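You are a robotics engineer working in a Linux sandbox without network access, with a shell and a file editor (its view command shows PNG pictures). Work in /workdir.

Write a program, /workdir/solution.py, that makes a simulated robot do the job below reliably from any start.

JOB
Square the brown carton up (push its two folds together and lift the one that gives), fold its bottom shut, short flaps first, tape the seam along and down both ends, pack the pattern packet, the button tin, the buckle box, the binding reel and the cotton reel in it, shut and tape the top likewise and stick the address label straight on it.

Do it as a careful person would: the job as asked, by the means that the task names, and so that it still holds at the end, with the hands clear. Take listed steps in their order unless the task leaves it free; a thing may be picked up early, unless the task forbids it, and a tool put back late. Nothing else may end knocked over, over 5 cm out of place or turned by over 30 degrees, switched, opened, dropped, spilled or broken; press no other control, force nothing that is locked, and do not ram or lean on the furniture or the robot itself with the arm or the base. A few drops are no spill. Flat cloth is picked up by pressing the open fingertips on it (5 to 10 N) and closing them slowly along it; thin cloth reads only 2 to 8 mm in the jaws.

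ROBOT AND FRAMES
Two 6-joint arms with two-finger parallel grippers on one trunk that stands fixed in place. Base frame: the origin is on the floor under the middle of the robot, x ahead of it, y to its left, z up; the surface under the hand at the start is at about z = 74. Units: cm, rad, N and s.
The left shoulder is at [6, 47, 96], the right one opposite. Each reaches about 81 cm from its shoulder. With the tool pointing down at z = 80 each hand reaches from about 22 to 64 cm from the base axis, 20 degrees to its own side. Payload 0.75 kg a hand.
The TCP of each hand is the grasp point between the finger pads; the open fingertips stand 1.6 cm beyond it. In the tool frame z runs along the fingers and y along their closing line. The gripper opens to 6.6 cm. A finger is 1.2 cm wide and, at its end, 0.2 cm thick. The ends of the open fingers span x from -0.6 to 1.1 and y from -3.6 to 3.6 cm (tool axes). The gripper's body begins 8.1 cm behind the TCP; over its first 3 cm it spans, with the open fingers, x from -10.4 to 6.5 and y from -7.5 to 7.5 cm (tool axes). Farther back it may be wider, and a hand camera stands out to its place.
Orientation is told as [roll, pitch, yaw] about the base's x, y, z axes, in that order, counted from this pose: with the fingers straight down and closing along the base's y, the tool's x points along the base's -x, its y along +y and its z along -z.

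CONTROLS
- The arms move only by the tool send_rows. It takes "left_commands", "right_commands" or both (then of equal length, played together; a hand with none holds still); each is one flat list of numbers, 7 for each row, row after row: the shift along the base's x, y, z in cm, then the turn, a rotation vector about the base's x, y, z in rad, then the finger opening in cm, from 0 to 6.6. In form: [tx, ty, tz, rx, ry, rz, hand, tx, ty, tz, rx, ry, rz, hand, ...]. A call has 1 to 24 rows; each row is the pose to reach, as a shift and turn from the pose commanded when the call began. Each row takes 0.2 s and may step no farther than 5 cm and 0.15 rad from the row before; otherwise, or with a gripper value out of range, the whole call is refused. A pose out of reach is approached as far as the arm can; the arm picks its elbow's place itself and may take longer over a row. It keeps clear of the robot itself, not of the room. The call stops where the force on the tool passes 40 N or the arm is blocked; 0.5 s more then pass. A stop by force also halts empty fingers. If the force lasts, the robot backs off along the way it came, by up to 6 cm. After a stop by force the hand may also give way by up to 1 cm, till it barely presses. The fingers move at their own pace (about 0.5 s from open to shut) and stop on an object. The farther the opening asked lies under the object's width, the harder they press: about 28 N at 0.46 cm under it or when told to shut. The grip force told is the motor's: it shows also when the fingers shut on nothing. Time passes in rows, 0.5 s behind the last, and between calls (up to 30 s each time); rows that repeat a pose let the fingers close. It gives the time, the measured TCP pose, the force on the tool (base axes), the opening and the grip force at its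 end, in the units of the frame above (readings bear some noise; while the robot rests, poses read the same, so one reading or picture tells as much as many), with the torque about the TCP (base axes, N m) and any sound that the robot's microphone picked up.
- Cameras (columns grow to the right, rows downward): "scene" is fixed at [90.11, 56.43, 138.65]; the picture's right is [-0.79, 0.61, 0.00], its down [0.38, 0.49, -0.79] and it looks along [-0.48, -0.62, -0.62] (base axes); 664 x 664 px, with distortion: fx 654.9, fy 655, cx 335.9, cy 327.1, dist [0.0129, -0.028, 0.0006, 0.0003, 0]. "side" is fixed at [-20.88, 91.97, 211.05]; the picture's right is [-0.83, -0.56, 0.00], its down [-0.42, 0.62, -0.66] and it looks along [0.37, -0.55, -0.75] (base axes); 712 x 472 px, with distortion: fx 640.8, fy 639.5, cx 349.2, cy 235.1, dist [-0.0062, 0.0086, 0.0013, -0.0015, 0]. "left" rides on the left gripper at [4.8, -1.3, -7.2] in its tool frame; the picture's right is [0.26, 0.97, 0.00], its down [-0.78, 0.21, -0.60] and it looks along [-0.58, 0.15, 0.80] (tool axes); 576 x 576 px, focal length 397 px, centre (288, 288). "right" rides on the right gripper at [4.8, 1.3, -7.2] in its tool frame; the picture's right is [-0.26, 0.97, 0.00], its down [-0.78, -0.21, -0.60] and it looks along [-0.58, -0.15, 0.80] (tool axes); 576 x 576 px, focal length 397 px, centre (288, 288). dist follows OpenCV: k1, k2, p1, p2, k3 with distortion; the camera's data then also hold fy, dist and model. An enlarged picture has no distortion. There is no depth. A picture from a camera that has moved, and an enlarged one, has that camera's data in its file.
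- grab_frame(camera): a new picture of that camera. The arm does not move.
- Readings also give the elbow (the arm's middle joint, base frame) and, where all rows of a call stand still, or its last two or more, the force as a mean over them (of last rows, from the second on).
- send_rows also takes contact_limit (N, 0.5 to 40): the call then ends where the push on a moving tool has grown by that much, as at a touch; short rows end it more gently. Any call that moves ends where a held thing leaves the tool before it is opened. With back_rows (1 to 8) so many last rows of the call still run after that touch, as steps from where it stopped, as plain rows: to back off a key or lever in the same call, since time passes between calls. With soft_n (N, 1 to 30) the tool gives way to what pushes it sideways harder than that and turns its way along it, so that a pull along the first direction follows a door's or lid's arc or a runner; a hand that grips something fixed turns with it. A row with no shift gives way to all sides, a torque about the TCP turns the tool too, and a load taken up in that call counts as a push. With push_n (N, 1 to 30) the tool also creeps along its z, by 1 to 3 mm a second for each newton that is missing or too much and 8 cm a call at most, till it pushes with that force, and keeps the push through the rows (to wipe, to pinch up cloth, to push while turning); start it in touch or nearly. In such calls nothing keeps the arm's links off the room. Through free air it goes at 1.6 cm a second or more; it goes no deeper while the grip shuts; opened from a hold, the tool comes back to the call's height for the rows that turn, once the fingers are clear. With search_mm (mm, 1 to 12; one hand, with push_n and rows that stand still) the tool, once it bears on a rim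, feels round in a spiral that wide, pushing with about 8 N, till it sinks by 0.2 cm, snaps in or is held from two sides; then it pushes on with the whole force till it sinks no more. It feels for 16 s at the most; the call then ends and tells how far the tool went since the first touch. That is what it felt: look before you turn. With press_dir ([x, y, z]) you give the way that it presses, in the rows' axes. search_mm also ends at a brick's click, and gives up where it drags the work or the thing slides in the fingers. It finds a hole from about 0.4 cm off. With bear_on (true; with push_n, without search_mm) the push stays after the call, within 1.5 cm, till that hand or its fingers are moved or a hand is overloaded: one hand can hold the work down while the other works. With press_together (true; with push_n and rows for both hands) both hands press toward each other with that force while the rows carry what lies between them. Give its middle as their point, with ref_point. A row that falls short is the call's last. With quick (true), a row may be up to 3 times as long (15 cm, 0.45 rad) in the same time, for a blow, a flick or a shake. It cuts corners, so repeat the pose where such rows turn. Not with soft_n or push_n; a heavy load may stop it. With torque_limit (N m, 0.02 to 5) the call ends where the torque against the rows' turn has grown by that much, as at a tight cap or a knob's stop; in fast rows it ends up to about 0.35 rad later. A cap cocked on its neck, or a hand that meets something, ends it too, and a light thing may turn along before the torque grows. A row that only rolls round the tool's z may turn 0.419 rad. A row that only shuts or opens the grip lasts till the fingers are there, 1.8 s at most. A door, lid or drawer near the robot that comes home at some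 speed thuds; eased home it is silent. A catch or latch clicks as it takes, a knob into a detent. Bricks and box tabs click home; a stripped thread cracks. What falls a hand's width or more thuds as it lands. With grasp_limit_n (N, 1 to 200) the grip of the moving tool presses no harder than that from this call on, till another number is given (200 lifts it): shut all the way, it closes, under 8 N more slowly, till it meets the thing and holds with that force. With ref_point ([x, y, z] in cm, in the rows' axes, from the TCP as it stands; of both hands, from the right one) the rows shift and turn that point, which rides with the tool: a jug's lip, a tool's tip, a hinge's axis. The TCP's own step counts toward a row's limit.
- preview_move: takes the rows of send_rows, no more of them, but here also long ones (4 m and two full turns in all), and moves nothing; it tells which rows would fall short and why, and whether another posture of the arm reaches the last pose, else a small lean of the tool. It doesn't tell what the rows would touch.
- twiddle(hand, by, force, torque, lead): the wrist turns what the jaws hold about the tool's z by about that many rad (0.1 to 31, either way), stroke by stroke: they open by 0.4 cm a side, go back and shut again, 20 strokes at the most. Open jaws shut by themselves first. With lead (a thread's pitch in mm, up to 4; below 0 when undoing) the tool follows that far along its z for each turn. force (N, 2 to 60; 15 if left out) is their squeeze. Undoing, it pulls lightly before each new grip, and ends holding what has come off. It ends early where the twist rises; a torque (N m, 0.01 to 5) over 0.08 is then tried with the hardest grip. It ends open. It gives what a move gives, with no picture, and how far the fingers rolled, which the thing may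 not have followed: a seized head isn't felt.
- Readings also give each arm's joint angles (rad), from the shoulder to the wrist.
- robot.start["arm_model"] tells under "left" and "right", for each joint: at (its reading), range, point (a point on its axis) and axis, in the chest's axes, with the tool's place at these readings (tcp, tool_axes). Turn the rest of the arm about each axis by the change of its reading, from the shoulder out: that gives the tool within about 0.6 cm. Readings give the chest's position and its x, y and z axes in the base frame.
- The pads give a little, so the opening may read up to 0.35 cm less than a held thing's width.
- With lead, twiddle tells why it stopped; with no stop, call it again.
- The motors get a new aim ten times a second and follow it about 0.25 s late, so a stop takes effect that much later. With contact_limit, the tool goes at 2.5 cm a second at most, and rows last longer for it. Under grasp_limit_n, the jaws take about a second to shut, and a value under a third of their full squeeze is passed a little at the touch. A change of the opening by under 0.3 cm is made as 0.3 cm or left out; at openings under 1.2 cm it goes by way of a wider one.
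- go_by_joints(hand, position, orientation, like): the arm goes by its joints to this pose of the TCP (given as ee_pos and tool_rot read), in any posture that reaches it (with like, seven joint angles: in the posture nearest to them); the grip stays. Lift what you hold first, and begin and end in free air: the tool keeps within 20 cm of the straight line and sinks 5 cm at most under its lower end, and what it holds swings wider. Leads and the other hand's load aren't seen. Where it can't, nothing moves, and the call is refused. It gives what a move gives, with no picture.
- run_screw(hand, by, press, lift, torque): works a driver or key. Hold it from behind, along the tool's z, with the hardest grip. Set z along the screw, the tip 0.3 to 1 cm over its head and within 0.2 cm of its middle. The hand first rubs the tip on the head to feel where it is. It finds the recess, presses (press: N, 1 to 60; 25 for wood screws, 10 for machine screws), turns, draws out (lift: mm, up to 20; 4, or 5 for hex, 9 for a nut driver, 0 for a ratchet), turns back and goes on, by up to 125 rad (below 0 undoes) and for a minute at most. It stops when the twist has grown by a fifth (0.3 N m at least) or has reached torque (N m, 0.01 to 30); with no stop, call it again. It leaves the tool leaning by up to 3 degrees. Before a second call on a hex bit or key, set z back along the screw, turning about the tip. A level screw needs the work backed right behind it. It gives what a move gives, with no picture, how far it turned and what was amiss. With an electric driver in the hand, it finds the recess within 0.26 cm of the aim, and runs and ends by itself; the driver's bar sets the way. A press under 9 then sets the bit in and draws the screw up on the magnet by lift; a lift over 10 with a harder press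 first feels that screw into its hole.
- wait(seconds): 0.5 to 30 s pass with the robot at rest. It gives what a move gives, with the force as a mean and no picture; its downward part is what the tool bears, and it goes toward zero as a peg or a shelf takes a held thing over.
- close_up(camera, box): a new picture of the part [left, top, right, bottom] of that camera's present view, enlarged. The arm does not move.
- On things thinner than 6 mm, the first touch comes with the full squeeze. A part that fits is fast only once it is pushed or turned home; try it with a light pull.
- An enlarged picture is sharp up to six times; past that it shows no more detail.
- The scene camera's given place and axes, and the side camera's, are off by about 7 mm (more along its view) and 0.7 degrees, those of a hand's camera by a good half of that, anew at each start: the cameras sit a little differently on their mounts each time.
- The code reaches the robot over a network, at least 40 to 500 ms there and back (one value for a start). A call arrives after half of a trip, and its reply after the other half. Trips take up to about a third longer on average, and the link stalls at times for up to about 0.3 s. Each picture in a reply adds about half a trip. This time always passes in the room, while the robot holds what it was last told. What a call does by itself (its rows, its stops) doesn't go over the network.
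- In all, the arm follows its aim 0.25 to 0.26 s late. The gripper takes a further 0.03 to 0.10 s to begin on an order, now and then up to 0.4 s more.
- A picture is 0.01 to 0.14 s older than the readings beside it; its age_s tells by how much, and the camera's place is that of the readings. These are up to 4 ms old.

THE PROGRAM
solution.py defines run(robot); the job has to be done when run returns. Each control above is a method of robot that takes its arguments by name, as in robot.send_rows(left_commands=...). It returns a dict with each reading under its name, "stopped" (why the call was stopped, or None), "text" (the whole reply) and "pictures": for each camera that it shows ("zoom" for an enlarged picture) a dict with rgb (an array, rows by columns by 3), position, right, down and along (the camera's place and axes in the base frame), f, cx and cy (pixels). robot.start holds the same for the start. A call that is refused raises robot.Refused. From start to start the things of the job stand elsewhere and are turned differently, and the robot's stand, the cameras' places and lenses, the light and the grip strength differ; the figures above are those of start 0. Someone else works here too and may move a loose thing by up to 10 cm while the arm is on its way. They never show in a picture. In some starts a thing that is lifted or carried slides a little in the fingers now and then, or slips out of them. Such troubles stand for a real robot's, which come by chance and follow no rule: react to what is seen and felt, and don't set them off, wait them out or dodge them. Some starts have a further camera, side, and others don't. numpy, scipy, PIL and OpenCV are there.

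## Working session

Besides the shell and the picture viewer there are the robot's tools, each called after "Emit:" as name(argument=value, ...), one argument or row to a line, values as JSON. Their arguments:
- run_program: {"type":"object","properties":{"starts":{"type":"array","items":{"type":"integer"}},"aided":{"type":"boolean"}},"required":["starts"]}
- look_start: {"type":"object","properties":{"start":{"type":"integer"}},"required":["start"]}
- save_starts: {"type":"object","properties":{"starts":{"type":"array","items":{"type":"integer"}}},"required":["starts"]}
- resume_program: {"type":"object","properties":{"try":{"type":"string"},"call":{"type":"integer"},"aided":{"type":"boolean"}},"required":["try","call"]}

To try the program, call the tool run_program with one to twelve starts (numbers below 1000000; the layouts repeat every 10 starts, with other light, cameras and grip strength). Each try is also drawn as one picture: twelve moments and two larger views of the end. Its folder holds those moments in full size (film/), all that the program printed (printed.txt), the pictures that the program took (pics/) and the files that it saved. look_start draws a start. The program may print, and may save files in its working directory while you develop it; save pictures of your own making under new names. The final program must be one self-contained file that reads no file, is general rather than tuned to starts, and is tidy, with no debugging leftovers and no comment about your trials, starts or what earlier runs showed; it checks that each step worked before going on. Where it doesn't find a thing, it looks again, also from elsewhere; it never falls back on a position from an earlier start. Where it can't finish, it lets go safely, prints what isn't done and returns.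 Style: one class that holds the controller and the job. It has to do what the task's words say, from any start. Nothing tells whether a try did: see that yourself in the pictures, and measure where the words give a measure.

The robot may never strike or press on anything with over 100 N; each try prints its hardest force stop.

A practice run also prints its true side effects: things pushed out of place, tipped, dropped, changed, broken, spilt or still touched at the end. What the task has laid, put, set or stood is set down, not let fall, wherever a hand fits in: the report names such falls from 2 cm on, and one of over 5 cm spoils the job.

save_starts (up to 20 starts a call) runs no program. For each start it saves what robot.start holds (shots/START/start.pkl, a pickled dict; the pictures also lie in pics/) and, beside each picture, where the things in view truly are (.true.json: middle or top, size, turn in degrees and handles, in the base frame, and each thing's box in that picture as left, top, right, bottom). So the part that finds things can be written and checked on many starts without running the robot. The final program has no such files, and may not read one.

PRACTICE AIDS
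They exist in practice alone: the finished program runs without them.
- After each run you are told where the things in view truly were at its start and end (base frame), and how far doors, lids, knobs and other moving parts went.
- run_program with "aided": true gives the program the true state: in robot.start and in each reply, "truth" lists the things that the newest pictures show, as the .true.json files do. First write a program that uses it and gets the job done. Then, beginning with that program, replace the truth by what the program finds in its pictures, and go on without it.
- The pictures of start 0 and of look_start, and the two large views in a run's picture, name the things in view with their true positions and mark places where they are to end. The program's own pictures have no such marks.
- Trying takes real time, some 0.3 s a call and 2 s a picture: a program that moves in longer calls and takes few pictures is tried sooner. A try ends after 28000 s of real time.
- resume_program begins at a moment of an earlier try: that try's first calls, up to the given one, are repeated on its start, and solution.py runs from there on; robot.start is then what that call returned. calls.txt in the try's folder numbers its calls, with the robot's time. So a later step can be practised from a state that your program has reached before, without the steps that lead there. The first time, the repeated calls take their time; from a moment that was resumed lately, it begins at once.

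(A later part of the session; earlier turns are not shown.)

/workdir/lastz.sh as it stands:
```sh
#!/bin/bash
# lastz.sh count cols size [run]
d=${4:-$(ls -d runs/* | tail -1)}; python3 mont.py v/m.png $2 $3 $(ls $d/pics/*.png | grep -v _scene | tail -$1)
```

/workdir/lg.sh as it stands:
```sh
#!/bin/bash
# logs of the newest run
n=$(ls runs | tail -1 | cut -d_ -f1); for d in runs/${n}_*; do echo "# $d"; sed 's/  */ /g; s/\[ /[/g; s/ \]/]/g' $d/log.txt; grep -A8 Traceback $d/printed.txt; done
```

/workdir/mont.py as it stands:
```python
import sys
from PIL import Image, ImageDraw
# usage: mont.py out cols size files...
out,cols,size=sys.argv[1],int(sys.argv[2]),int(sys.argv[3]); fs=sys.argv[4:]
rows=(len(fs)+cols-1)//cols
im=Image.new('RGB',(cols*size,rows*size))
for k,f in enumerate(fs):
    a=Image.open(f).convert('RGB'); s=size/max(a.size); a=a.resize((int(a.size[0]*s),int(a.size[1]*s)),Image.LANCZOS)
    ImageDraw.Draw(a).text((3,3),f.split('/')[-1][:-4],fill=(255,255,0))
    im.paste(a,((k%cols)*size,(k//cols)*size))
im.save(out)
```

```bash
cd /workdir && ./lg.sh | cut -c1-100; ./lastz.sh 16 4 330; tail -1 runs/057_start15/calls.txt
```

```text
# runs/057_start15
pre t520 r[42.4 -39.6 83.1] e[0. -0. 0.] F[-5 -1 4] th=90 B[] T[f90 b90 l90] C=[42.0, 0.5, 79.2] y-2
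 label ([51.3, -39.7, 82.4], -91.0, 0, [7.6, 11.4, 0.0]) gap 4.49
in t522 r[46.3 -39.7 83.] e[-0. -0.1 -0.1] F[-5 -1 4] th=90 B[] T[f90 l90] C=[42.0, 0.5, 79.2] y-22 
 label ([51.3, -39.7, 82.4], -91.0, 0, [7.6, 11.4, 0.0]) gap 4.49
shut t524 r[46.5 -39.6 83.5] e[0.2 0. 0.4] F[-13 0 12] th=90 B[] T[f90 l90] C=[42.0, 0.5, 79.2] y-22
 label ([51.3, -39.8, 83.6], -91.0, 20, [7.6, 11.4, 0.0]) gap 0.39
1.5 t525 r[46.6 -39.7 84.7] e[0.3 -0.1 0.1] F[3 2 -6] th=90 B[] T[f90 l90] C=[42.0, 0.5, 79.2] y-22 
 label ([51.6, -40.0, 83.6], -93.0, 9, [7.6, 11.4, 0.0]) gap 0.04
4 t527 r[46.6 -39.9 87.2] e[0.2 -0.3 0.1] F[4 1 -6] th=90 B[] T[f90 l90] C=[42.0, 0.5, 79.2] y-22 t9
 label ([51.2, -40.0, 84.9], -93.0, 26, [7.6, 11.4, 0.0]) gap 0.04
11 t528 r[46.4 -39.9 94.1] e[0.1 -0.2 0.] F[0 1 -4] th=90 B[] T[f90 b90 l90] C=[42.0, 0.5, 79.2] y-2
 label ([50.4, -39.6, 90.8], -92.0, 40, [7.6, 11.4, 0.0]) gap 0.04
over t532 r[33.9 -6.8 94.2] e[0. -0. -0.] F[-2 -9 -1] th=90 B[b90 l90] T[f90 b90 l90 r90] C=[42.0, 0
 label ([38.1, -7.5, 90.5], -112.0, 42, [7.6, 11.4, 0.0]) gap 0.04
4 t534 r[33.9 -6.6 89.3] e[0.1 0.2 0.1] F[1 1 4] th=90 B[b90 l90] T[f90 b90 l90 r90] C=[42.0, 0.5, 7
 label ([38.8, -7.7, 86.9], -112.0, 25, [7.6, 11.4, 0.0]) gap 0.04
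2 t535 r[33.9 -6.7 87.3] e[0. 0.1 0.1] F[0 1 2] th=90 B[b90 l90] T[f90 b90 l90 r90] C=[42.0, 0.5, 79
 label ([39.0, -7.8, 85.9], -112.0, 13, [7.6, 11.4, 0.0]) gap 0.04
0 t536 r[33.9 -6.6 86.5] e[0.1 0.2 0.9] F[-3 -7 11] th=90 B[b90 l90] T[f90 b90 l90 r90] C=[42.1, 0.6
 label ([39.0, -7.8, 85.4], -112.0, 2, [7.6, 11.4, 0.0]) gap 0.04
417 536.8 s grab_frame
```

View /workdir/v/m.png

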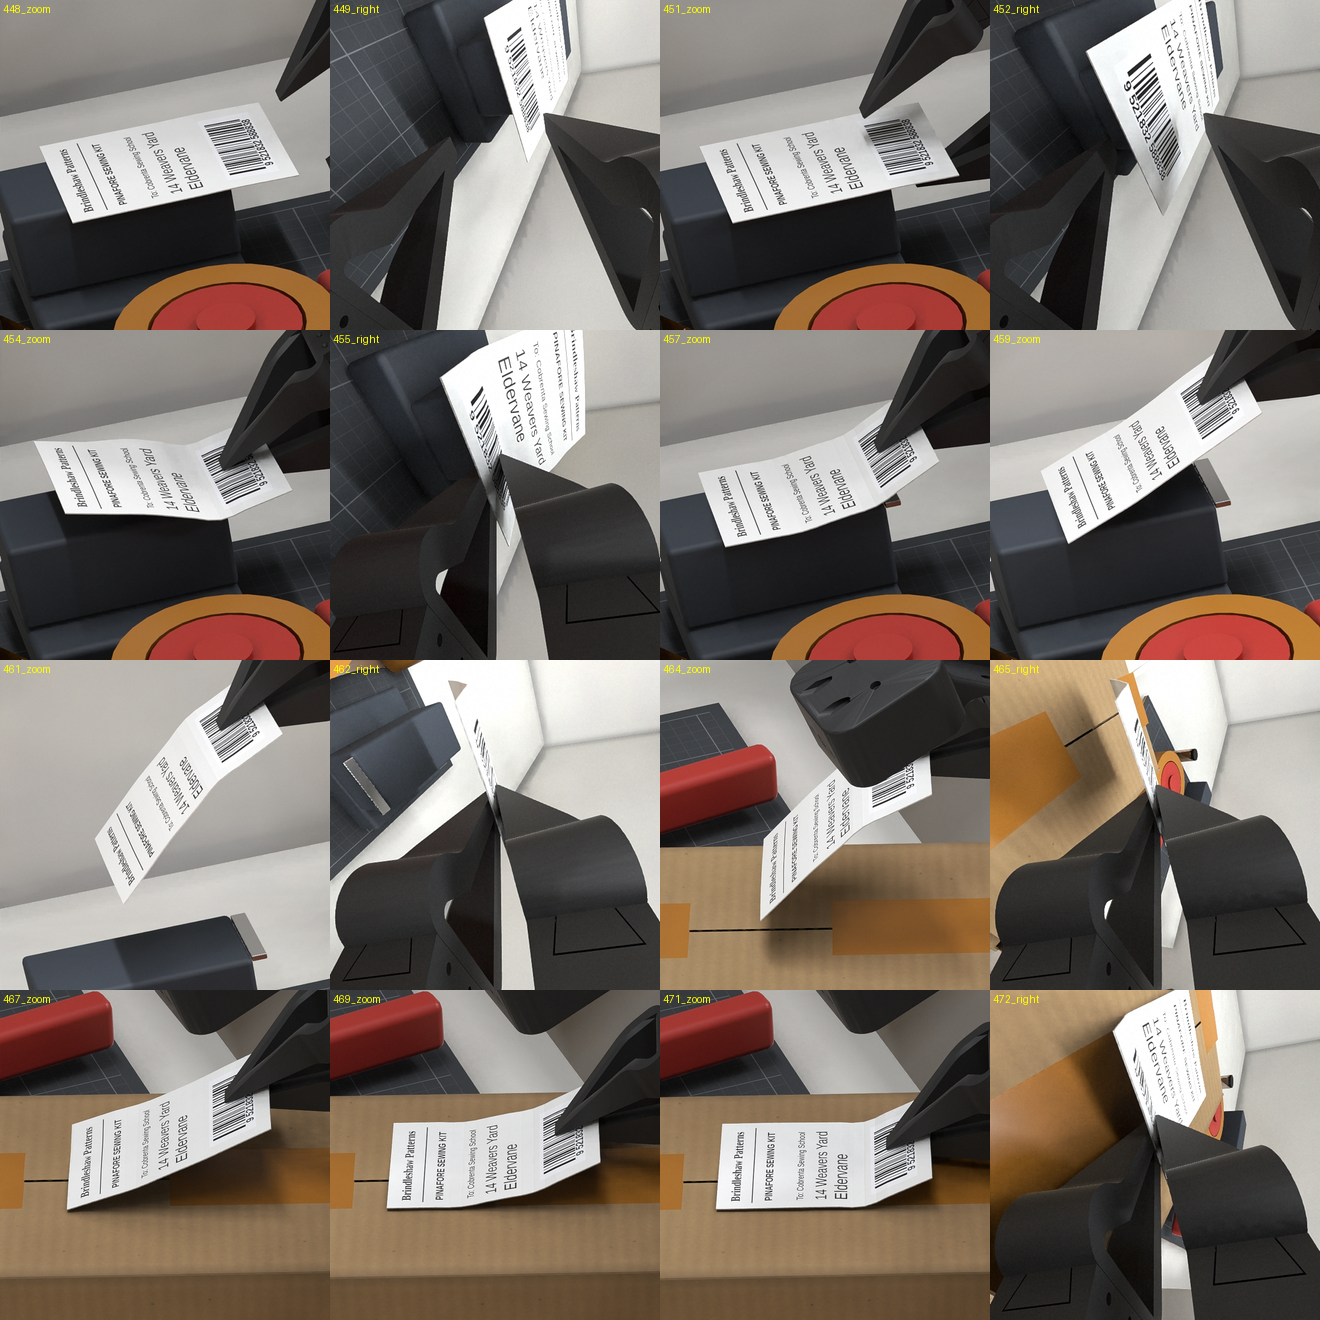

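```bash
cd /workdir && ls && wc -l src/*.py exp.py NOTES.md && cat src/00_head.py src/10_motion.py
```

```text
NOTES.md
base.py
dry.py
exp.py
fake.py
fit2.py
fit3.pkl
fit3.py
fit4.py
fitk.py
geo.py
keys
kin.py
last.sh
lastn.sh
lastz.sh
lg.sh
lib.py
log.txt
mk.sh
mkkeys.py
mont.py
old
pics
reach.py
rec.pkl
runs
shots
solution.py
src
start0
t1.py
t10.py
t11.py
t12.py
t13.py
t14.py
t15.py
t16.py
t17.py
t18.py
t18b.py
t19.py
t2.py
t3.py
t4.py
t5.py
t6.py
t7.py
t8.py
t9.py
v
  163 src/00_head.py
  169 src/10_motion.py
   81 src/30_square.py
  122 src/40_turn.py
   85 src/50_tape.py
   38 src/60_flip.py
   56 src/70_pack.py
  106 src/90_dev.py
   21 exp.py
   43 NOTES.md
  884 total
"""Square a flat carton, tape its bottom, pack it, tape its top and label it, with two arms."""
import re

import cv2
import numpy as np
from scipy.optimize import least_squares
from scipy.spatial.transform import Rotation

HANDS = ("left", "right")
UP = np.array([0.0, 0.0, 1.0])
TABLE = 74.0

# Arm: shoulder places, link lengths (cm), joint ranges (rad) and joint stiffness (N m / rad).
SHOULDER = {"left": np.array([6.0, 47.0, 96.0]), "right": np.array([6.0, -47.0, 96.0])}
MIRROR = {"left": -1.0, "right": 1.0}
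UPPER_ARM, FOREARM, HAND, ELBOW_OFFSET = 30.594, 30.0, 19.97, np.arctan2(6, 30)
JOINT_RANGE = np.array([[-3.054, 3.054], [-1.815, 1.2217], [0.035, 3.1067],
                        [-3.054, 3.054], [-1.8326, 2.199], [-3.054, 3.054]])
STIFFNESS = np.array([76.0, 150.0, 230.0, 65.0, 100.0, 15.0])
# Droop of each joint (mrad) for a cm of lever of elbow, wrist, hand and hand camera, and its friction (mrad, share of droop).
WEIGHT = np.array([[0, 0, 0, 0], [0.172, 0.349, 0.37, -0.09], [0, 0.283, 0, 0],
                   [0, 0, 0.97, -0.04], [0, 0, 0.72, -0.19], [0, 0, 0, 0.48]])
FRICTION = np.array([[4.8, 2.1, 2.0, 3.2, 2.6, 6.3], [0, 0.53, 0.88, 0.07, 0.11, 0]])
TIP, EDGE, OPEN, SPREAD = 1.6, 0.6, 6.6, 5.0

# Points that outline a hand, in tool axes from the TCP.
OUTLINE = np.array([(x, side * y, z) for side in (-1, 1) for x, y, z in [
    (0, 3.6, 1.6), (0, 0.5, 1.6), (1.8, 4.5, -3), (-1.8, 4.5, -3), (2.8, 7.5, -8.1), (-2.8, 7.5, -8.1), (2.8, 7.5, -12),
    (-2.8, 7.5, -12), (6.5, 2.3, -6.5), (6.5, 2.3, -9), (-7, 2.2, -9), (-10.4, 2.2, -10), (-10.4, 2.2, -14),
    (3.5, 3.5, -16), (-3.5, 3.5, -16), (3.5, 3.5, -23), (-3.5, 3.5, -23)]])

# Carton, between its creases.
LONG, WIDE, HIGH, FLAP, CARD = 22.0, 15.0, 10.0, 7.5, 0.35

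# Tape gun, in its own axes: x from handle to roller, z along the roller.
ROLLER, ROLLER_RADIUS, HANDLE = np.array([14.25, -5.0, 0.0]), 1.15, np.array([-5.2, -1.7, 0.0])
GUN_OUTLINE = np.array([(x, y, z) for z in (-2.9, 2.9) for x, y in [(15.4, -6.2), (15.4, -2.5), (8, 5), (3.7, 6.3), (-2, 3), (-15.3, -1.7)]])

# The goods: size, where they are gripped (from their middle), their place in the carton (along it, above its floor)
# and the lean of the hand that puts them there. The tall stack stays clear of the short flaps' sweep.
GOODS = {"pattern packet": ((13.0, 5.6, 2.0), -2.3, 3.3, 0.0, 6), "cotton reel": ((3.6, 3.6, 5.0), 0, -6.8, 0.0, 30),
         "button tin": ((5.4, 5.4, 2.4), 0, 0.4, 2.0, 12), "binding reel": ((5.2, 5.2, 2.2), 0, 0.4, 4.4, 15),
         "buckle box": ((5.6, 4.0, 2.2), 0, 0.4, 6.6, 15)}


def vec(*values):
    return np.array(values, float)


def unit(v):
    return np.asarray(v, float) / np.linalg.norm(v)


def sind(a):
    return np.sin(np.radians(a))


def cosd(a):
    return np.cos(np.radians(a))


def heading(a):
    """The level unit vector at an azimuth in degrees."""
    return vec(cosd(a), sind(a), 0)


def azimuth(v):
    return np.degrees(np.arctan2(v[1], v[0]))


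def rotation(rotvec):
    return Rotation.from_rotvec(rotvec).as_matrix()


def turn(axis, degrees):
    return rotation(unit(axis) * np.radians(degrees))


def rotvec(R):
    return Rotation.from_matrix(R).as_rotvec()


def tool_axes(z, y):
    """Tool axes with the fingers along z and their closing line as near to y as it gets."""
    z = unit(z)
    y = unit(y - z * (y @ z))
    return np.column_stack([np.cross(y, z), y, z])


def about_y(a):
    c, s = np.cos(a), np.sin(a)
    return np.array([[c, 0, s], [0, 1, 0], [-s, 0, c]])


def about_z(a):
    c, s = np.cos(a), np.sin(a)
    return np.array([[c, -s, 0], [s, c, 0], [0, 0, 1]])


def forward(hand, q):
    """The TCP's place and axes at the six joint angles q."""
    m = MIRROR[hand]
    waist = about_z(m * q[0])
    fore = waist @ about_y(q[1] + q[2])
    R = fore @ about_z(m * q[3]) @ about_y(q[4]) @ about_z(m * q[5])
    upper = waist @ about_y(q[1] + ELBOW_OFFSET)
    return SHOULDER[hand] + upper[:, 2] * UPPER_ARM + fore[:, 2] * FOREARM + R[:, 2] * HAND, R


def stretch(hand, p, R):
    """How far the wrist is from the shoulder with the tool at this pose."""
    return np.linalg.norm(p - R[:, 2] * HAND - SHOULDER[hand])


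def postures(hand, p, R):
    """The two sets of joint angles that reach a pose, or come nearest to it."""
    m = MIRROR[hand]
    w = p - R[:, 2] * HAND - SHOULDER[hand]
    waist = np.arctan2(w[1], w[0])
    bend = np.arccos(np.clip((w @ w - UPPER_ARM ** 2 - FOREARM ** 2) / (2 * UPPER_ARM * FOREARM), -1, 0.995))
    lift = np.arctan2(np.hypot(w[0], w[1]), w[2]) - np.arctan2(FOREARM * np.sin(bend), UPPER_ARM + FOREARM * np.cos(bend))
    M = (about_z(waist) @ about_y(lift + bend)).T @ R
    roll, pitch, spin = np.arctan2(M[1, 2], M[0, 2]), np.arccos(np.clip(M[2, 2], -1, 1)), np.arctan2(M[2, 1], -M[2, 0])
    arm = [m * waist, lift - ELBOW_OFFSET, bend + ELBOW_OFFSET]
    return (vec(*arm, m * roll, pitch, m * spin),
            vec(*arm, m * (roll - np.copysign(np.pi, roll)), -pitch, m * (spin - np.copysign(np.pi, spin))))


def room(q):
    """The least distance of a joint from the end of its range."""
    return min((q - JOINT_RANGE[:, 0]).min(), (JOINT_RANGE[:, 1] - q).min())


def nearest_posture(hand, p, R, near):
    return min(postures(hand, p, R), key=lambda q: np.abs(q - near).sum())


def yielding(hand, q):
    """The joints' droop under the arm's own weight, and their give for a force and a torque (N, N cm) at the TCP, in rad."""
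    def marks(q):
        p, R = forward(hand, q)
        spin = R @ axes.T
        return vec(*p, spin[2, 1], spin[0, 2], spin[1, 0],
                   UPPER_ARM * np.cos(q[1] + ELBOW_OFFSET), p[2] - R[2, 2] * HAND, R[2, 2] * 10, R[2, 0] * 10)

    axes = forward(hand, q)[1]
    slopes = (np.array([marks(q + 1e-5 * e) for e in np.eye(6)]) - marks(q)) / 1e-5
    return -(slopes[:, 6:] * WEIGHT).sum(axis=1) / 1000, slopes[:, :6] / STIFFNESS[:, None] / 100


def wrench(force, lever=np.zeros(3)):
    """A force that acts at `lever` from the TCP, with its torque."""
    return vec(*force, *np.cross(lever, force))


def at_tip(point, R, edge=0.0, side=0.0):
    """The TCP pose that puts the fingertips' middle at a point, or a spot beside it along the tool's x and y."""
    return point - R @ vec(edge, side, TIP), R


class Trouble(Exception):
    """A step did not work and could not be mended."""


class Packer:
    """The controller and the job."""

    def __init__(self, robot):
        self.robot = robot
        self.reply = robot.start
        self.sent, self.aim, self.planned, self.push, self.load = {}, {}, {}, {}, {}
        self.slip = {h: np.zeros(6) for h in HANDS}
        for h in HANDS:
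            self.adopt(h, anew=True)
        self.gap, self.lost = {h: OPEN for h in HANDS}, set()
        self.blocks = {"stand": (vec(0, 0, 0), heading(0), 18, 70, 84)}

    # ---------------------------------------------------------------- moving the arms

    def pose(self, hand):
        axes = Rotation.from_euler("xyz", self.reply[hand + "_tool_rot"]).as_matrix() @ np.diag([-1.0, 1.0, -1.0])
        return vec(*self.reply[hand + "_ee_pos"]), axes

    def joints(self, hand):
        return np.delete(vec(*self.reply[hand + "_joint angles"]), 2)

    def tips(self, hand, edge=0.0, side=0.0):
        p, R = self.pose(hand)
        return p + R @ vec(edge, side, TIP)

    def adopt(self, hand, anew=False):
        """Take the measured pose as the aim, so that the next move starts free of strain."""
        q = self.planned[hand] = self.joints(hand)
        self.aim[hand], self.push[hand] = forward(hand, q), np.zeros(6)
        if anew:
            self.sent[hand] = forward(hand, q - 0.87 * yielding(hand, q)[0])

    def order(self, hand, q, force):
        """The pose to ask for so that the soft joints come to rest at q and exert the force."""
        droop, give = yielding(hand, q)
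        lead = give @ force - droop
        self.slip[hand] = np.clip(self.slip[hand] + (q - self.planned[hand]) / 0.002, -1, 1)
        self.planned[hand] = q
        lead += 0.9 * self.slip[hand] * (FRICTION[0] / 1000 + FRICTION[1] * np.abs(lead))
        return forward(hand, np.clip(q + lead, JOINT_RANGE[:, 0] + 0.01, JOINT_RANGE[:, 1] - 0.01))

    @staticmethod
    def between(starts, ends, step, angle):
        """Poses on straight lines from each hand's start to its end, as many as the longest way needs."""
        swings = {h: rotvec(ends[h][1] @ starts[h][1].T) for h in ends}
        count = int(np.ceil(max(1, *(max(np.linalg.norm(ends[h][0] - starts[h][0]) / step, np.linalg.norm(swings[h]) / angle)
                                     for h in ends))))
        return [(f, {h: (starts[h][0] + (ends[h][0] - starts[h][0]) * f, rotation(swings[h] * f) @ starts[h][1]) for h in ends})
                for f in np.arange(1, count + 1) / count]

    def send(self, rows, **options):
        """Play rows of (place, axes, opening) for each hand; False if the robot stopped on the way."""
        for first in range(0, len(rows), 24):
            part = rows[first:first + 24]
            commands = {h + "_commands": [float(x) for p, R, gap in (row[h] for row in part)
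                                          for x in (*(p - self.sent[h][0]), *rotvec(R @ self.sent[h][1].T), gap)] for h in part[0]}
            self.reply = self.robot.send_rows(**commands, **options)
            short = [int(re.search(r"\d+", why).group()) for name, why in self.reply.items() if "out of reach" in name]
            for h, (p, R, gap) in part[min(short, default=0) - 1].items():
                self.sent[h], self.gap[h] = (p, R), gap
                if short or self.reply["stopped"]:
                    self.adopt(h, anew=bool(self.reply["stopped"]))
                    self.lost.add(h)
            if short or self.reply["stopped"]:
                return False
        return True

    def drive(self, plans, step=4.0, **options):
        """Pass through waypoints of (joint angles, opening, force) in straight lines."""
        rows, last = [], dict(self.sent)
        for points in zip(*plans.values()):
            points = dict(zip(plans, points))
            goals = {h: forward(h, points[h][0]) for h in plans}
            begin = dict(self.planned)
            for f, poses in self.between(self.aim, goals, step, 0.135):
                orders = {h: self.order(h, nearest_posture(h, *poses[h], begin[h] + (q - begin[h]) * f),
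                                        self.push[h] + (force - self.push[h]) * f) for h, (q, gap, force) in points.items()}
                rows += [{h: (*row[h], points[h][1]) for h in plans} for _, row in self.between(last, orders, 4.95, 0.148)]
                last = orders
            for h in plans:
                self.aim[h], self.push[h] = goals[h], points[h][2]
        return self.send(rows, **options)

    def waypoint(self, hand, near, p=None, R=None, gap=None, force=None):
        p = self.aim[hand][0] if p is None else p
        R = self.aim[hand][1] if R is None else R
        return (nearest_posture(hand, p, R, near), self.gap[hand] if gap is None else gap,
                np.zeros(6) if force is None else np.pad(force, (0, 6 - len(force))))

    def follow(self, step=4.0, options=None, **paths):
        """Move one or both hands in straight lines through lists of (place, axes[, opening[, force]])."""
        plans = {}
        for h, path in paths.items():
            plans[h], near = [], self.planned[h]
            for goal in path:
                plans[h].append(self.waypoint(h, near, *goal))
                near = plans[h][-1][0]
        return self.drive(plans, step, **(options or {}))

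    def move(self, step=4.0, options=None, **goals):
        return self.follow(step, options, **{h: [goal] for h, goal in goals.items()})

    def shifted(self, hand, by, gap=None):
        return self.aim[hand][0] + by, self.aim[hand][1], gap

    def headroom(self, hand, p, R, margin=2.0):
        """How far a hand at this pose has to rise to be clear of the table and of what stands on it."""
        points = p + np.vstack([OUTLINE, *self.load.get(hand, ())]) @ R.T
        need = TABLE + margin - points[:, 2].min()
        for centre, way, half_length, half_width, top in self.blocks.values():
            d = points - centre
            over = (np.abs(d @ way) < half_length + margin) & (np.abs(d @ np.cross(UP, way)) < half_width + margin)
            if over.any():
                need = max(need, top + margin - points[over, 2].min())
        return max(need, 0.0)

    def swing(self, **goals):
        """Go to poses along straight lines of the joints, rising over what is in the way."""
        for h in self.lost & set(goals):
            self.rewind(h, *self.pose(h), int(self.joints(h)[4] < 0))
        plans, parts = {}, np.linspace(0, 1, 41)
        for h, (p, R, *rest) in goals.items():
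            q0, q1 = self.planned[h], postures(h, p, R)[0]
            line = [q0 + (q1 - q0) * f for f in parts]
            poses = [forward(h, q) for q in line]
            need = np.array([self.headroom(h, *pose) for pose in poses])
            rise = np.maximum((need - 25 * np.abs(parts[:, None] - parts)).max(axis=1), 0)
            path = [q0] + [nearest_posture(h, pose[0] + UP * dz, pose[1], q) for q, pose, dz in zip(line, poses, rise)] + [q1]
            poses = [forward(h, q) for q in path]
            rows = [max(np.linalg.norm(b[0] - a[0]) / 4.2, np.linalg.norm(rotvec(b[1] @ a[1].T)) / 0.128, 1e-6)
                    for a, b in zip(poses, poses[1:])]
            plans[h] = (np.array(path), np.cumsum([0] + rows), rest[0] if rest and rest[0] is not None else self.gap[h])
        count = int(np.ceil(max(rows[-1] for _, rows, _ in plans.values())))
        return self.drive({h: [(vec(*(np.interp(f * rows[-1], rows, joint) for joint in path.T)), gap, np.zeros(6))
                               for f in np.arange(1, count + 1) / count] for h, (path, rows, gap) in plans.items()}, 4.9)

    def rewind(self, hand, p, R, posture=0):
        """Go through free air to a pose, with the wrist bent down (posture 0) or up (1)."""
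        q = postures(hand, p, R)[posture]
        p, R = forward(hand, q - yielding(hand, q)[0])
        angles = Rotation.from_matrix(R @ np.diag([-1.0, 1.0, -1.0])).as_euler("xyz")
        self.reply = self.robot.go_by_joints(hand=hand, position=p.tolist(), orientation=angles.tolist(), like=np.insert(q, 2, 0).tolist())
        self.adopt(hand)
        self.sent[hand] = (p, R)
        self.lost.discard(hand)

    def settle(self, *hands, within=0.25):
        """Correct what the free hands are still off their aims."""
        off = {h: self.aim[h][0] - self.pose(h)[0] for h in hands}
        late = [h for h in hands if np.linalg.norm(off[h]) > within]
        for h in late:
            self.sent[h] = (self.sent[h][0] - off[h] * np.interp(np.linalg.norm(off[h]), [0.4, 1.2], [0.7, 1]), self.sent[h][1])
        if late:
            self.drive({h: [(self.planned[h], self.gap[h], self.push[h])] for h in late})

    def grip(self, hand, gap, **options):
        return self.drive({hand: [(self.planned[hand], gap, self.push[hand])]}, **options)

    def land(self, **goals):
        """Lower the fingertips to rest lightly on the table at these poses."""
        self.move(0.8, **{h: (p - UP * 0.45, R) for h, (p, R) in goals.items()})
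        for h in goals:
            self.adopt(h)

    def bear(self, hand, force):
        """Press down on what lies under the fingertips, and go on doing so until the hand is moved."""
        self.send([{hand: (*self.sent[hand], self.gap[hand])}] * 6, push_n=force, press_dir=[0, 0, -1], bear_on=True)
```

```bash
cd /workdir && cat src/30_square.py src/40_turn.py src/50_tape.py
```

```text
    # ---------------------------------------------------------------- squaring the carton

    @staticmethod
    def leaning(inward, lean, cube_inward=True):
        """Tool axes: fingers down, their tips leaning toward `inward`, closing across that direction."""
        z = inward * sind(lean) - UP * cosd(lean)
        return tool_axes(z, np.cross(inward, UP) * (1 if cube_inward else -1))

    def drag(self, fold, left, by):
        """Slide the flat carton to the left, or to the right, with the fingertips of one hand on top of it."""
        hand, way = ("right", left) if by > 0 else ("left", -left)
        R = self.leaning(way, 15)
        spot = fold - left * (20 if by > 0 else 12) + UP * 1.0
        self.swing(**{hand: (*at_tip(spot + UP * 6, R, -EDGE), OPEN)})
        self.move(1.5, **{hand: at_tip(spot + UP * 0.3, R, -EDGE)})
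        force = way * 3 - UP * 6
        self.follow(1.0, **{hand: [(*at_tip(spot, R, -EDGE), OPEN, -UP * 6), (*at_tip(spot + left * by, R, -EDGE), OPEN, force)]})
        self.move(**{hand: at_tip(spot + left * by + UP * 7, R, -EDGE)})

    def both(self, holds, step=4.0):
        return self.follow(step, left=[h[0] for h in holds], right=[h[1] for h in holds])

    def square_up(self, fold, left, over=139):
        """Push the folds together and lift the right one. `fold` is the left one's middle, `left` points to it from the other."""
        stop, lifter = self.leaning(-left, 22), self.leaning(left, 16)
        near, far = fold + left * 2.0, fold - left * (LONG + WIDE + 2.4)
        self.swing(left=(*at_tip(near + UP * 9, stop, -EDGE), SPREAD), right=(*at_tip(far + UP * 9, lifter, -EDGE), SPREAD))
        self.move(left=at_tip(near + UP * 2, stop, -EDGE), right=at_tip(far + UP * 2, lifter, -EDGE))
        self.settle(*HANDS)
        self.land(left=at_tip(near, stop, -EDGE), right=at_tip(far, lifter, -EDGE))
        self.move(right=self.shifted("right", UP * 0.35 + left * 0.6), left=self.shifted("left", UP * 0.05))
        apart = (self.tips("left", EDGE) - self.tips("right", EDGE)) @ left
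        self.move(0.6, right=self.shifted("right", left * (apart - LONG - WIDE + 1.0)))
        near, far = self.tips("left", EDGE), self.tips("right", EDGE)

        def hold(angle, tilt, force):
            """Both hands with the carton opened by `angle` and its left corner raised by `tilt` about the edge on the table."""
            moved = -left * np.interp(angle, [40, 90], [0, 8]) - UP * np.interp(angle, [40, 90], [0, 0.6])
            a = near + moved + LONG * (left * (cosd(tilt) - 1) + UP * sind(tilt))
            b = far + moved + WIDE * (left * (1 - cosd(angle - tilt)) + UP * (sind(angle - tilt) - sind(2)))
            along = unit(b - a) * force
            return ((*at_tip(a, self.leaning(-left, max(22, angle - tilt - 37)), EDGE), SPREAD, along - UP * 2 * (angle < 15)),
                    (*at_tip(b, self.leaning(left, np.interp(angle, [2, 8, 90, 150], [16, 23, 30, 40])), EDGE), SPREAD, -along))

        self.both([hold(a, 0, f) for a, f in [(2, 8), (3, 14), (5, 16), (8, 18), (11, 20), (14, 21), (17, 21)]], 1.5)
        self.note("lifted")
        self.both([hold(a, 0, np.interp(a, [17, 38], [20, 5])) for a in range(20, 42, 3)])
        self.both([hold(a, (a - 42) * 0.66, 3) for a in range(46, 96, 5)])
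        self.both([hold(a, (a - 42) * 0.66, 3) for a in np.linspace(96, over, 13)])
        self.both([hold(a, t, 0) for a, t in zip(np.linspace(over, 92, 12), np.linspace((over - 42) * 0.66, 22, 12))])
        p, R = self.aim["right"]
        self.both([(hold(92, t, 0)[0], (p - left * out + UP * out / 2, R)) for t, out in ((20, 2), (17, 5), (14, 8))])
        self.follow(1.0, left=[self.shifted("left", left * 3), self.shifted("left", left * 5 + UP * 3)])
        self.note("free", fold - left * 22 + UP * 8)

    def stand_up(self, centre, along, angle, place, yaw):
        """Pinch the upper bottom flap of the lying tube and raise it until the tube stands on its top flaps."""
        axis = np.cross(along, UP)
        hinge = centre + (UP * sind(angle) - along * cosd(angle)) * WIDE / 2 + UP * CARD / 2 - axis * HIGH / 2
        lever = UP * (WIDE + CARD) - axis * (HIGH + FLAP)

        def pinch(hinge, R, gap, back=0.0):
            z = R @ (axis * cosd(20) - along * sind(20))
            return hinge - R @ axis * 5.0 - z * back, tool_axes(z, R @ UP), gap

        self.blocks["carton"] = (centre, along, 13.5, 12.6, TABLE + 15.5)
        R = turn(along, 20)
        self.swing(left=pinch(hinge - UP * 0.8, R, OPEN, 7), right=(vec(34, -26, 104), self.endwise("right", -heading(yaw), 28), 0))
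        self.move(2, left=pinch(hinge - UP * 0.8, R, OPEN))
        self.follow(left=[pinch(hinge + UP * dz, R, gap) for dz, gap in ((0, 5), (1, 3), (2, 0), (3, 0))])
        self.note("pinched", centre)
        path = []
        for f in np.linspace(0, 1, 15):
            R = turn(UP, (yaw - azimuth(along)) * f) @ turn(along, 20 + 70 * f)
            spot = hinge + (place + heading(yaw - 90) * WIDE / 2 - hinge) * f
            spot[2] = TABLE + (R @ lever)[2] + np.interp(f, [0, 0.8, 1], [2.5, 2.5, 1.6])
            path.append(pinch(spot, R, 0))
        self.follow(left=path)
        self.note("up", place + UP * 14)
        self.blocks["carton"] = (place, heading(yaw), 12.5, 8, TABLE + HIGH + 2 * FLAP)

    # ---------------------------------------------------------------- flaps

    @staticmethod
    def endwise(hand, out, lean, aside=0.0):
        """Tool axes: closing line along `out`, the hand leaning back toward `out` and by `aside` toward its camera."""
        camera = np.cross(out, UP) * MIRROR[hand]
        return tool_axes(-UP - out * np.tan(np.radians(lean)) - camera * np.tan(np.radians(aside)), -out * MIRROR[hand])

    def anchor(self, hand, hinge, along, splay=0.0):
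        """Pinch the long flap on the robot's side, which stands on `hinge` and leans outward by `splay`."""
        own, roll = -along * MIRROR[hand], turn(along, -splay)
        R = roll @ tool_axes(-UP * cosd(25) - own * sind(25), np.cross(own, UP))
        spot = hinge + roll @ UP * 4.8 + own * 1.5
        self.swing(**{hand: (spot + roll @ UP * 5, R, OPEN)})
        self.move(2, **{hand: (spot, R)})
        self.grip(hand, 0)

    def fold_short(self, hand, corner, out, start, over):
        """Fold in the short flap whose hinge has its middle at `corner`, starting next to the corner that is held."""
        side = np.cross(UP, out) * MIRROR[hand]

        def push(angle, clear=0.0, force=4.0):
            along, normal = UP * cosd(angle) - out * sind(angle), out * cosd(angle) + UP * sind(angle)
            R = self.endwise(hand, out, 28, np.interp(angle, [35, 90], [-12, 8]))
            spot = corner + side * np.interp(angle, [35, 80], [start, 1.5]) + along * np.interp(angle, [30, 90], [6.2, 5.5])
            return (*at_tip(spot + normal * (CARD + clear), R), 0, -normal * force)

        self.swing(**{hand: push(0, 5, 0)[:3]})
        self.move(**{hand: push(0, 3, 0)})
        self.settle(hand)
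        self.follow(1.5, **{hand: [push(0, 0, 0)] + [push(a) for a in (0, 10, 20, 30)]})
        self.note("30", corner)
        self.follow(1.5, **{hand: [push(a) for a in range(40, 91, 10)]})
        self.note("90", corner)
        self.follow(1.5, **{hand: [push(a, 0, 6) for a in np.linspace(100, over, 6)]})
        self.note("over", corner)
        self.follow(2, **{hand: [push(a, 0, 0) for a in (120, 100, 80, 60)] + [push(60, 9, 0)]})
        self.note("let", corner)

    def fold_shorts(self, rim, along):
        """Fold in both short flaps at once."""
        def push(angle, clear=0.0, force=0.0):
            return [self.on_flap(rim + out * LONG / 2 - UP * 0.4, out, angle, self.endwise(hand, out, 28), np.interp(angle, [30, 90], [6.2, 5.5]),
                                 clear, force=force) for hand, out in zip(HANDS, (along, -along))]

        self.swing(**{h: goal[:3] for h, goal in zip(HANDS, push(0, 4))})
        self.both([push(0)] + [push(a, 0, 4) for a in range(0, 91, 10)], 1.5)
        self.note("90", rim)
        self.both([push(a, 0, 6) for a in np.linspace(100, 130, 4)], 1.5)
        self.note("over", rim)
        self.both([push(a) for a in (120, 100, 80, 60)] + [push(60, 7)], 2)
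        self.note("let", rim)

    def draw_round(self, centre, along, place, yaw):
        """Slide the carton to a place and a direction by the flap that the right hand pinches."""
        p, R = self.aim["right"]
        turns = [(f, turn(UP, (yaw - azimuth(along)) * f)) for f in np.linspace(0, 1, 10)]
        self.follow(2, right=[(centre + (place - centre) * vec(f, f, 0) + T @ (p - centre) + UP * 0.2, T @ R) for f, T in turns])
        self.grip("right", 3.2)
        self.move(right=self.shifted("right", self.aim["right"][1][:, 2] * -7))

    def on_flap(self, hinge, out, angle, R, radius, clear=0.0, gap=0.0, force=0.0):
        """Fingertips on the outer face of a flap that is folded in by `angle`."""
        along, normal = UP * cosd(angle) - out * sind(angle), out * cosd(angle) + UP * sind(angle)
        return (*at_tip(hinge + along * radius + normal * (CARD + clear), R), gap, -normal * force)

    def fold_long(self, rim, along, splay=0.0):
        """Hold the short flaps flat and fold the long ones over them; the left hand stays on those, a finger on each."""
        across = np.cross(along, UP)
        hinge = rim + across * (WIDE + CARD) / 2 + along * 7.5
        seam = along

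        def astride(angle, radius, gap, down=0.0, out=0.0, lever=0.0):
            roll = turn(seam, -angle)
            R = roll @ tool_axes(-seam * sind(48) - UP * cosd(48), np.cross(seam, UP))
            return (*at_tip(hinge + seam * out + roll @ UP * radius + across * lever * sind(splay), R), gap, -UP * down)

        def press(height, force=0.0):
            R = tool_axes(along * sind(34) - UP * cosd(34), -across)
            return (*at_tip(rim - along * 6.5 - across * 2.5 + UP * height, R), 0, -UP * force)

        def near(angle, clear=0.0, force=0.0):
            R = turn(along, -10) @ tool_axes(along * sind(33) - UP * cosd(33), -across)
            return self.on_flap(rim - across * WIDE / 2 + along * 0.5, -across, angle, R, np.interp(angle, [50, 90], [6, 5.3]), clear, force=force)

        def far(angle, clear=0.0, force=0.0):
            R = tool_axes(-along * sind(40) - UP * cosd(40), across)
            return self.on_flap(rim + across * WIDE / 2 + along * 6, across, angle, R, np.interp(angle, [50, 90], [6, 5.3]), clear, force=force)

        self.swing(right=press(8)[:3], left=astride(0, 7, OPEN, 0, 7, 7)[:3])
        self.move(2, right=press(4), left=astride(0, 4, OPEN, 0, 0, 5.5))
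        self.follow(1.2, right=[press(4), press(3), press(-0.3, 5)], left=[astride(0, 4, 3.2, 0, 0, 4), astride(0, 3, 3.2, 0, 0, 1.5), astride(0, 0, 3.2, 6)])
        self.follow(1.5, left=[astride(a, a / 27, 3.2, 6) for a in (11, 22, 33)] + [astride(33, 1.6, gap, 4) for gap in (1.5, 0, 0)]
                    + [astride(a, 1.6, 0, 4) for a in (41, 49)])
        self.note("49", rim, 18)
        self.follow(right=[press(3), press(8.5)])
        rim, along = self.rim(rim, along)
        across = np.cross(along, UP)
        p, R, gap, _ = near(-splay, 3)
        self.follow(right=[(p + UP * 3, R, gap), (p, R), near(-splay)])
        more = 0.0
        for angles in ((0, 10, 20), (30, 40, 50), (62, 76, 90)):
            forces = [np.interp(a, [0, 15, 90], [3, 6, 10]) + more for a in angles]
            self.follow(1.2, right=[near(a, 0, f) for a, f in zip(angles, forces)],
                        left=[(*astride(49, 1.6, 0)[:3], -UP * 4 - across * f * cosd(a)) for a, f in zip(angles, forces)])
            more = np.clip(more + 1.5 * (self.pose("left")[0] - self.aim["left"][0] + self.aim["right"][0] - self.pose("right")[0]) @ across, 0, 6)
            self.note(f"near {more:.1f}", rim, 18)
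        self.follow(1.5, left=[astride(46, 2, 0), astride(33, 2, 0), astride(33, 2.5, 2), astride(30, 5, 2, 0, 7)])
        self.note("off", rim, 18)
        p, R, gap, _ = far(10, 3)
        self.follow(left=[(p + along * 7 + UP * 2, R, 0), (p, R)])
        angles = (15, 30, 45, 60, 75, 90)
        forces = np.interp(angles, [15, 45, 90], [1, 5, 11])
        self.follow(1.2, left=[far(a, 0, f) for a, f in zip(angles, forces)],
                    right=[(*near(90)[:3], -UP * 14 + across * f * cosd(a) / 2) for a, f in zip(angles, forces)])
        self.note("far90", rim, 18)
        p, R, _, force = far(90, 0, 11)
        tip = p + R[:, 2] * TIP
        self.follow(1.0, left=[(*at_tip(tip, turn(along, roll) @ R, 0, gap / 2), gap, force * more)
                               for roll, gap, more in ((14, 0, 1), (14, 1.5, 1), (14, 3, 1), (14, 4.6, 1), (7, 4.6, 1.1), (0, 4.6, 1.3))])
        self.move(right=self.shifted("right", UP * 6 - along * 6 - across * 6))
        self.note("held", rim, 18)

    # ---------------------------------------------------------------- taping

    @staticmethod
    def gun_grasp(tilt):
        return tool_axes(vec(sind(tilt), 0, -cosd(tilt)), vec(0, -1, 0))

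    def take_gun(self, centre, yaw):
        G = turn(UP, yaw)
        spot, R = centre + G @ HANDLE, G @ self.gun_grasp(45)
        self.swing(right=(spot + UP * 10, R, OPEN))
        self.move(2, right=(spot + UP * 3, R))
        self.settle("right")
        self.move(1.5, right=(spot, R))
        self.grip("right", 0)
        self.follow(1.5, right=[(spot + UP * 3, R, 0, UP * 4), (spot + UP * 14, R, 0, UP * 4)])
        self.grasp = self.gun_grasp(50)
        self.load["right"] = [(GUN_OUTLINE - HANDLE) @ self.grasp]

    def return_gun(self, centre, yaw):
        G = turn(UP, yaw)
        spot, R = centre + G @ HANDLE, G @ self.grasp
        weight = wrench(UP * 4, G @ (vec(3, 0, 0) - HANDLE))
        self.swing(right=(spot + UP * 12, R))
        self.move(2, right=(spot + UP * 3, R, 0, weight))
        self.settle("right")
        self.follow(0.7, right=[(spot, R, 0, weight), (spot - UP * 0.3, R)])
        self.note("gun down", centre, 18)
        self.grip("right", OPEN)
        del self.load["right"]
        self.move(2, right=(spot + UP * 12, R))

    def gun_at(self, roller, way, lean, force=np.zeros(3)):
        """The right hand's pose with the roller at a place, travelling along `way`, the handle leaning ahead by `lean`."""
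        x, z = -UP * cosd(lean) - way * sind(lean), np.cross(UP, way)
        G = np.column_stack([x, np.cross(z, x), z])
        return roller + G @ (HANDLE - ROLLER), G @ self.grasp, 0, wrench(force, G @ (ROLLER - HANDLE)) + wrench(UP * 4, G @ (vec(3, 0, 0) - HANDLE))

    def roller(self, pose):
        return pose[0] + pose[1] @ self.grasp.T @ (ROLLER - HANDLE)

    def tape(self, top, way):
        """Roll the tape up the right end, along the seam and down the left end of the shut face whose middle is `top`."""
        across, half, miss = np.cross(way, UP), LONG / 2 + CARD, np.zeros(3)

        def on(a, z, facing, lean, force=0.0, clear=0.0):
            normal = UP * cosd(facing) + way * sind(facing)
            return self.gun_at(top + way * a + UP * z + normal * (ROLLER_RADIUS + clear) + miss, way, lean, -normal * force)

        def roll(normal, *stops):
            self.follow(1.0, right=[on(*stop) for stop in stops])
            off = self.roller(self.pose("right")) - self.roller(self.aim["right"])
            if not DRY: miss[:] += normal * np.clip(off @ normal, -1.2, 1.2)
            assert DRY or np.linalg.norm(off) < 3.5 and np.abs(miss).max() < 3
            self.rolled(top, way, miss)

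        self.swing(right=on(-half, 2, -90, -10, 0, 3)[:3])
        self.move(right=on(-half, 2, -90, -10, 0, 2))
        self.settle("right")
        self.rolled(top, way, miss, "left")
        self.bear("left", 20)
        roll(-way, (-half, -5.5, -90, -10, 0, 2), (-half, -5.5, -90, -10, 5))
        roll(-way, (-half, -4, -90, -10, 5))
        roll(0 * UP, (-half, -1, -90, -10, 5), (-half, 1, -90, -10, 2), (-half, 2.5, -90, -8, 0), (1.2 - half, 0, 0, 0, 0, 1.3))
        roll(UP, (1.2 - half, 0, 0, 0, 0), (1.2 - half, 0, 0, 0, 8))
        roll(UP, (-7, 0, 0, 8, 9))
        roll(UP, (-3, 0, 0, 10, 9))
        self.move(left=self.shifted("left", UP * 6))
        self.settle("left")
        spot, R = top + across * 6 + way * 4, self.leaning(-across, 32)
        self.follow(left=[(*at_tip(spot + UP * 5, R), OPEN), at_tip(spot + UP * 0.8, R)])
        self.bear("left", 20)
        roll(UP, (3, 0, 0, 30, 9))
        roll(UP, (half - 2.5, 0, 0, 50, 9))
        for beyond in (2.2, 3.4, 4.6):
            roll(0 * UP, (half + beyond, 0, 0, 55, 8))
            if self.roller(self.pose("right"))[2] < top[2] + miss[2] - 0.3:
                break
        miss += way * (beyond - 2.2 - miss @ way / 2)
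        roll(way, (half, -2, 90, 55, 0, 1), (half, -2, 90, 55, 5))
        roll(way, (half, -3, 90, 55, 5))
        roll(way, (half, -5.5, 90, 55, 5))
        roll(0 * UP, (half, -5.5, 90, 50, 0, 3), (half, -4, 90, 40, 0, 7))
        roll(0 * UP, (half, 5, 90, 30, 0, 8))
        roll(0 * UP, (half - 6, 9, 90, 25, 0, 2))
```

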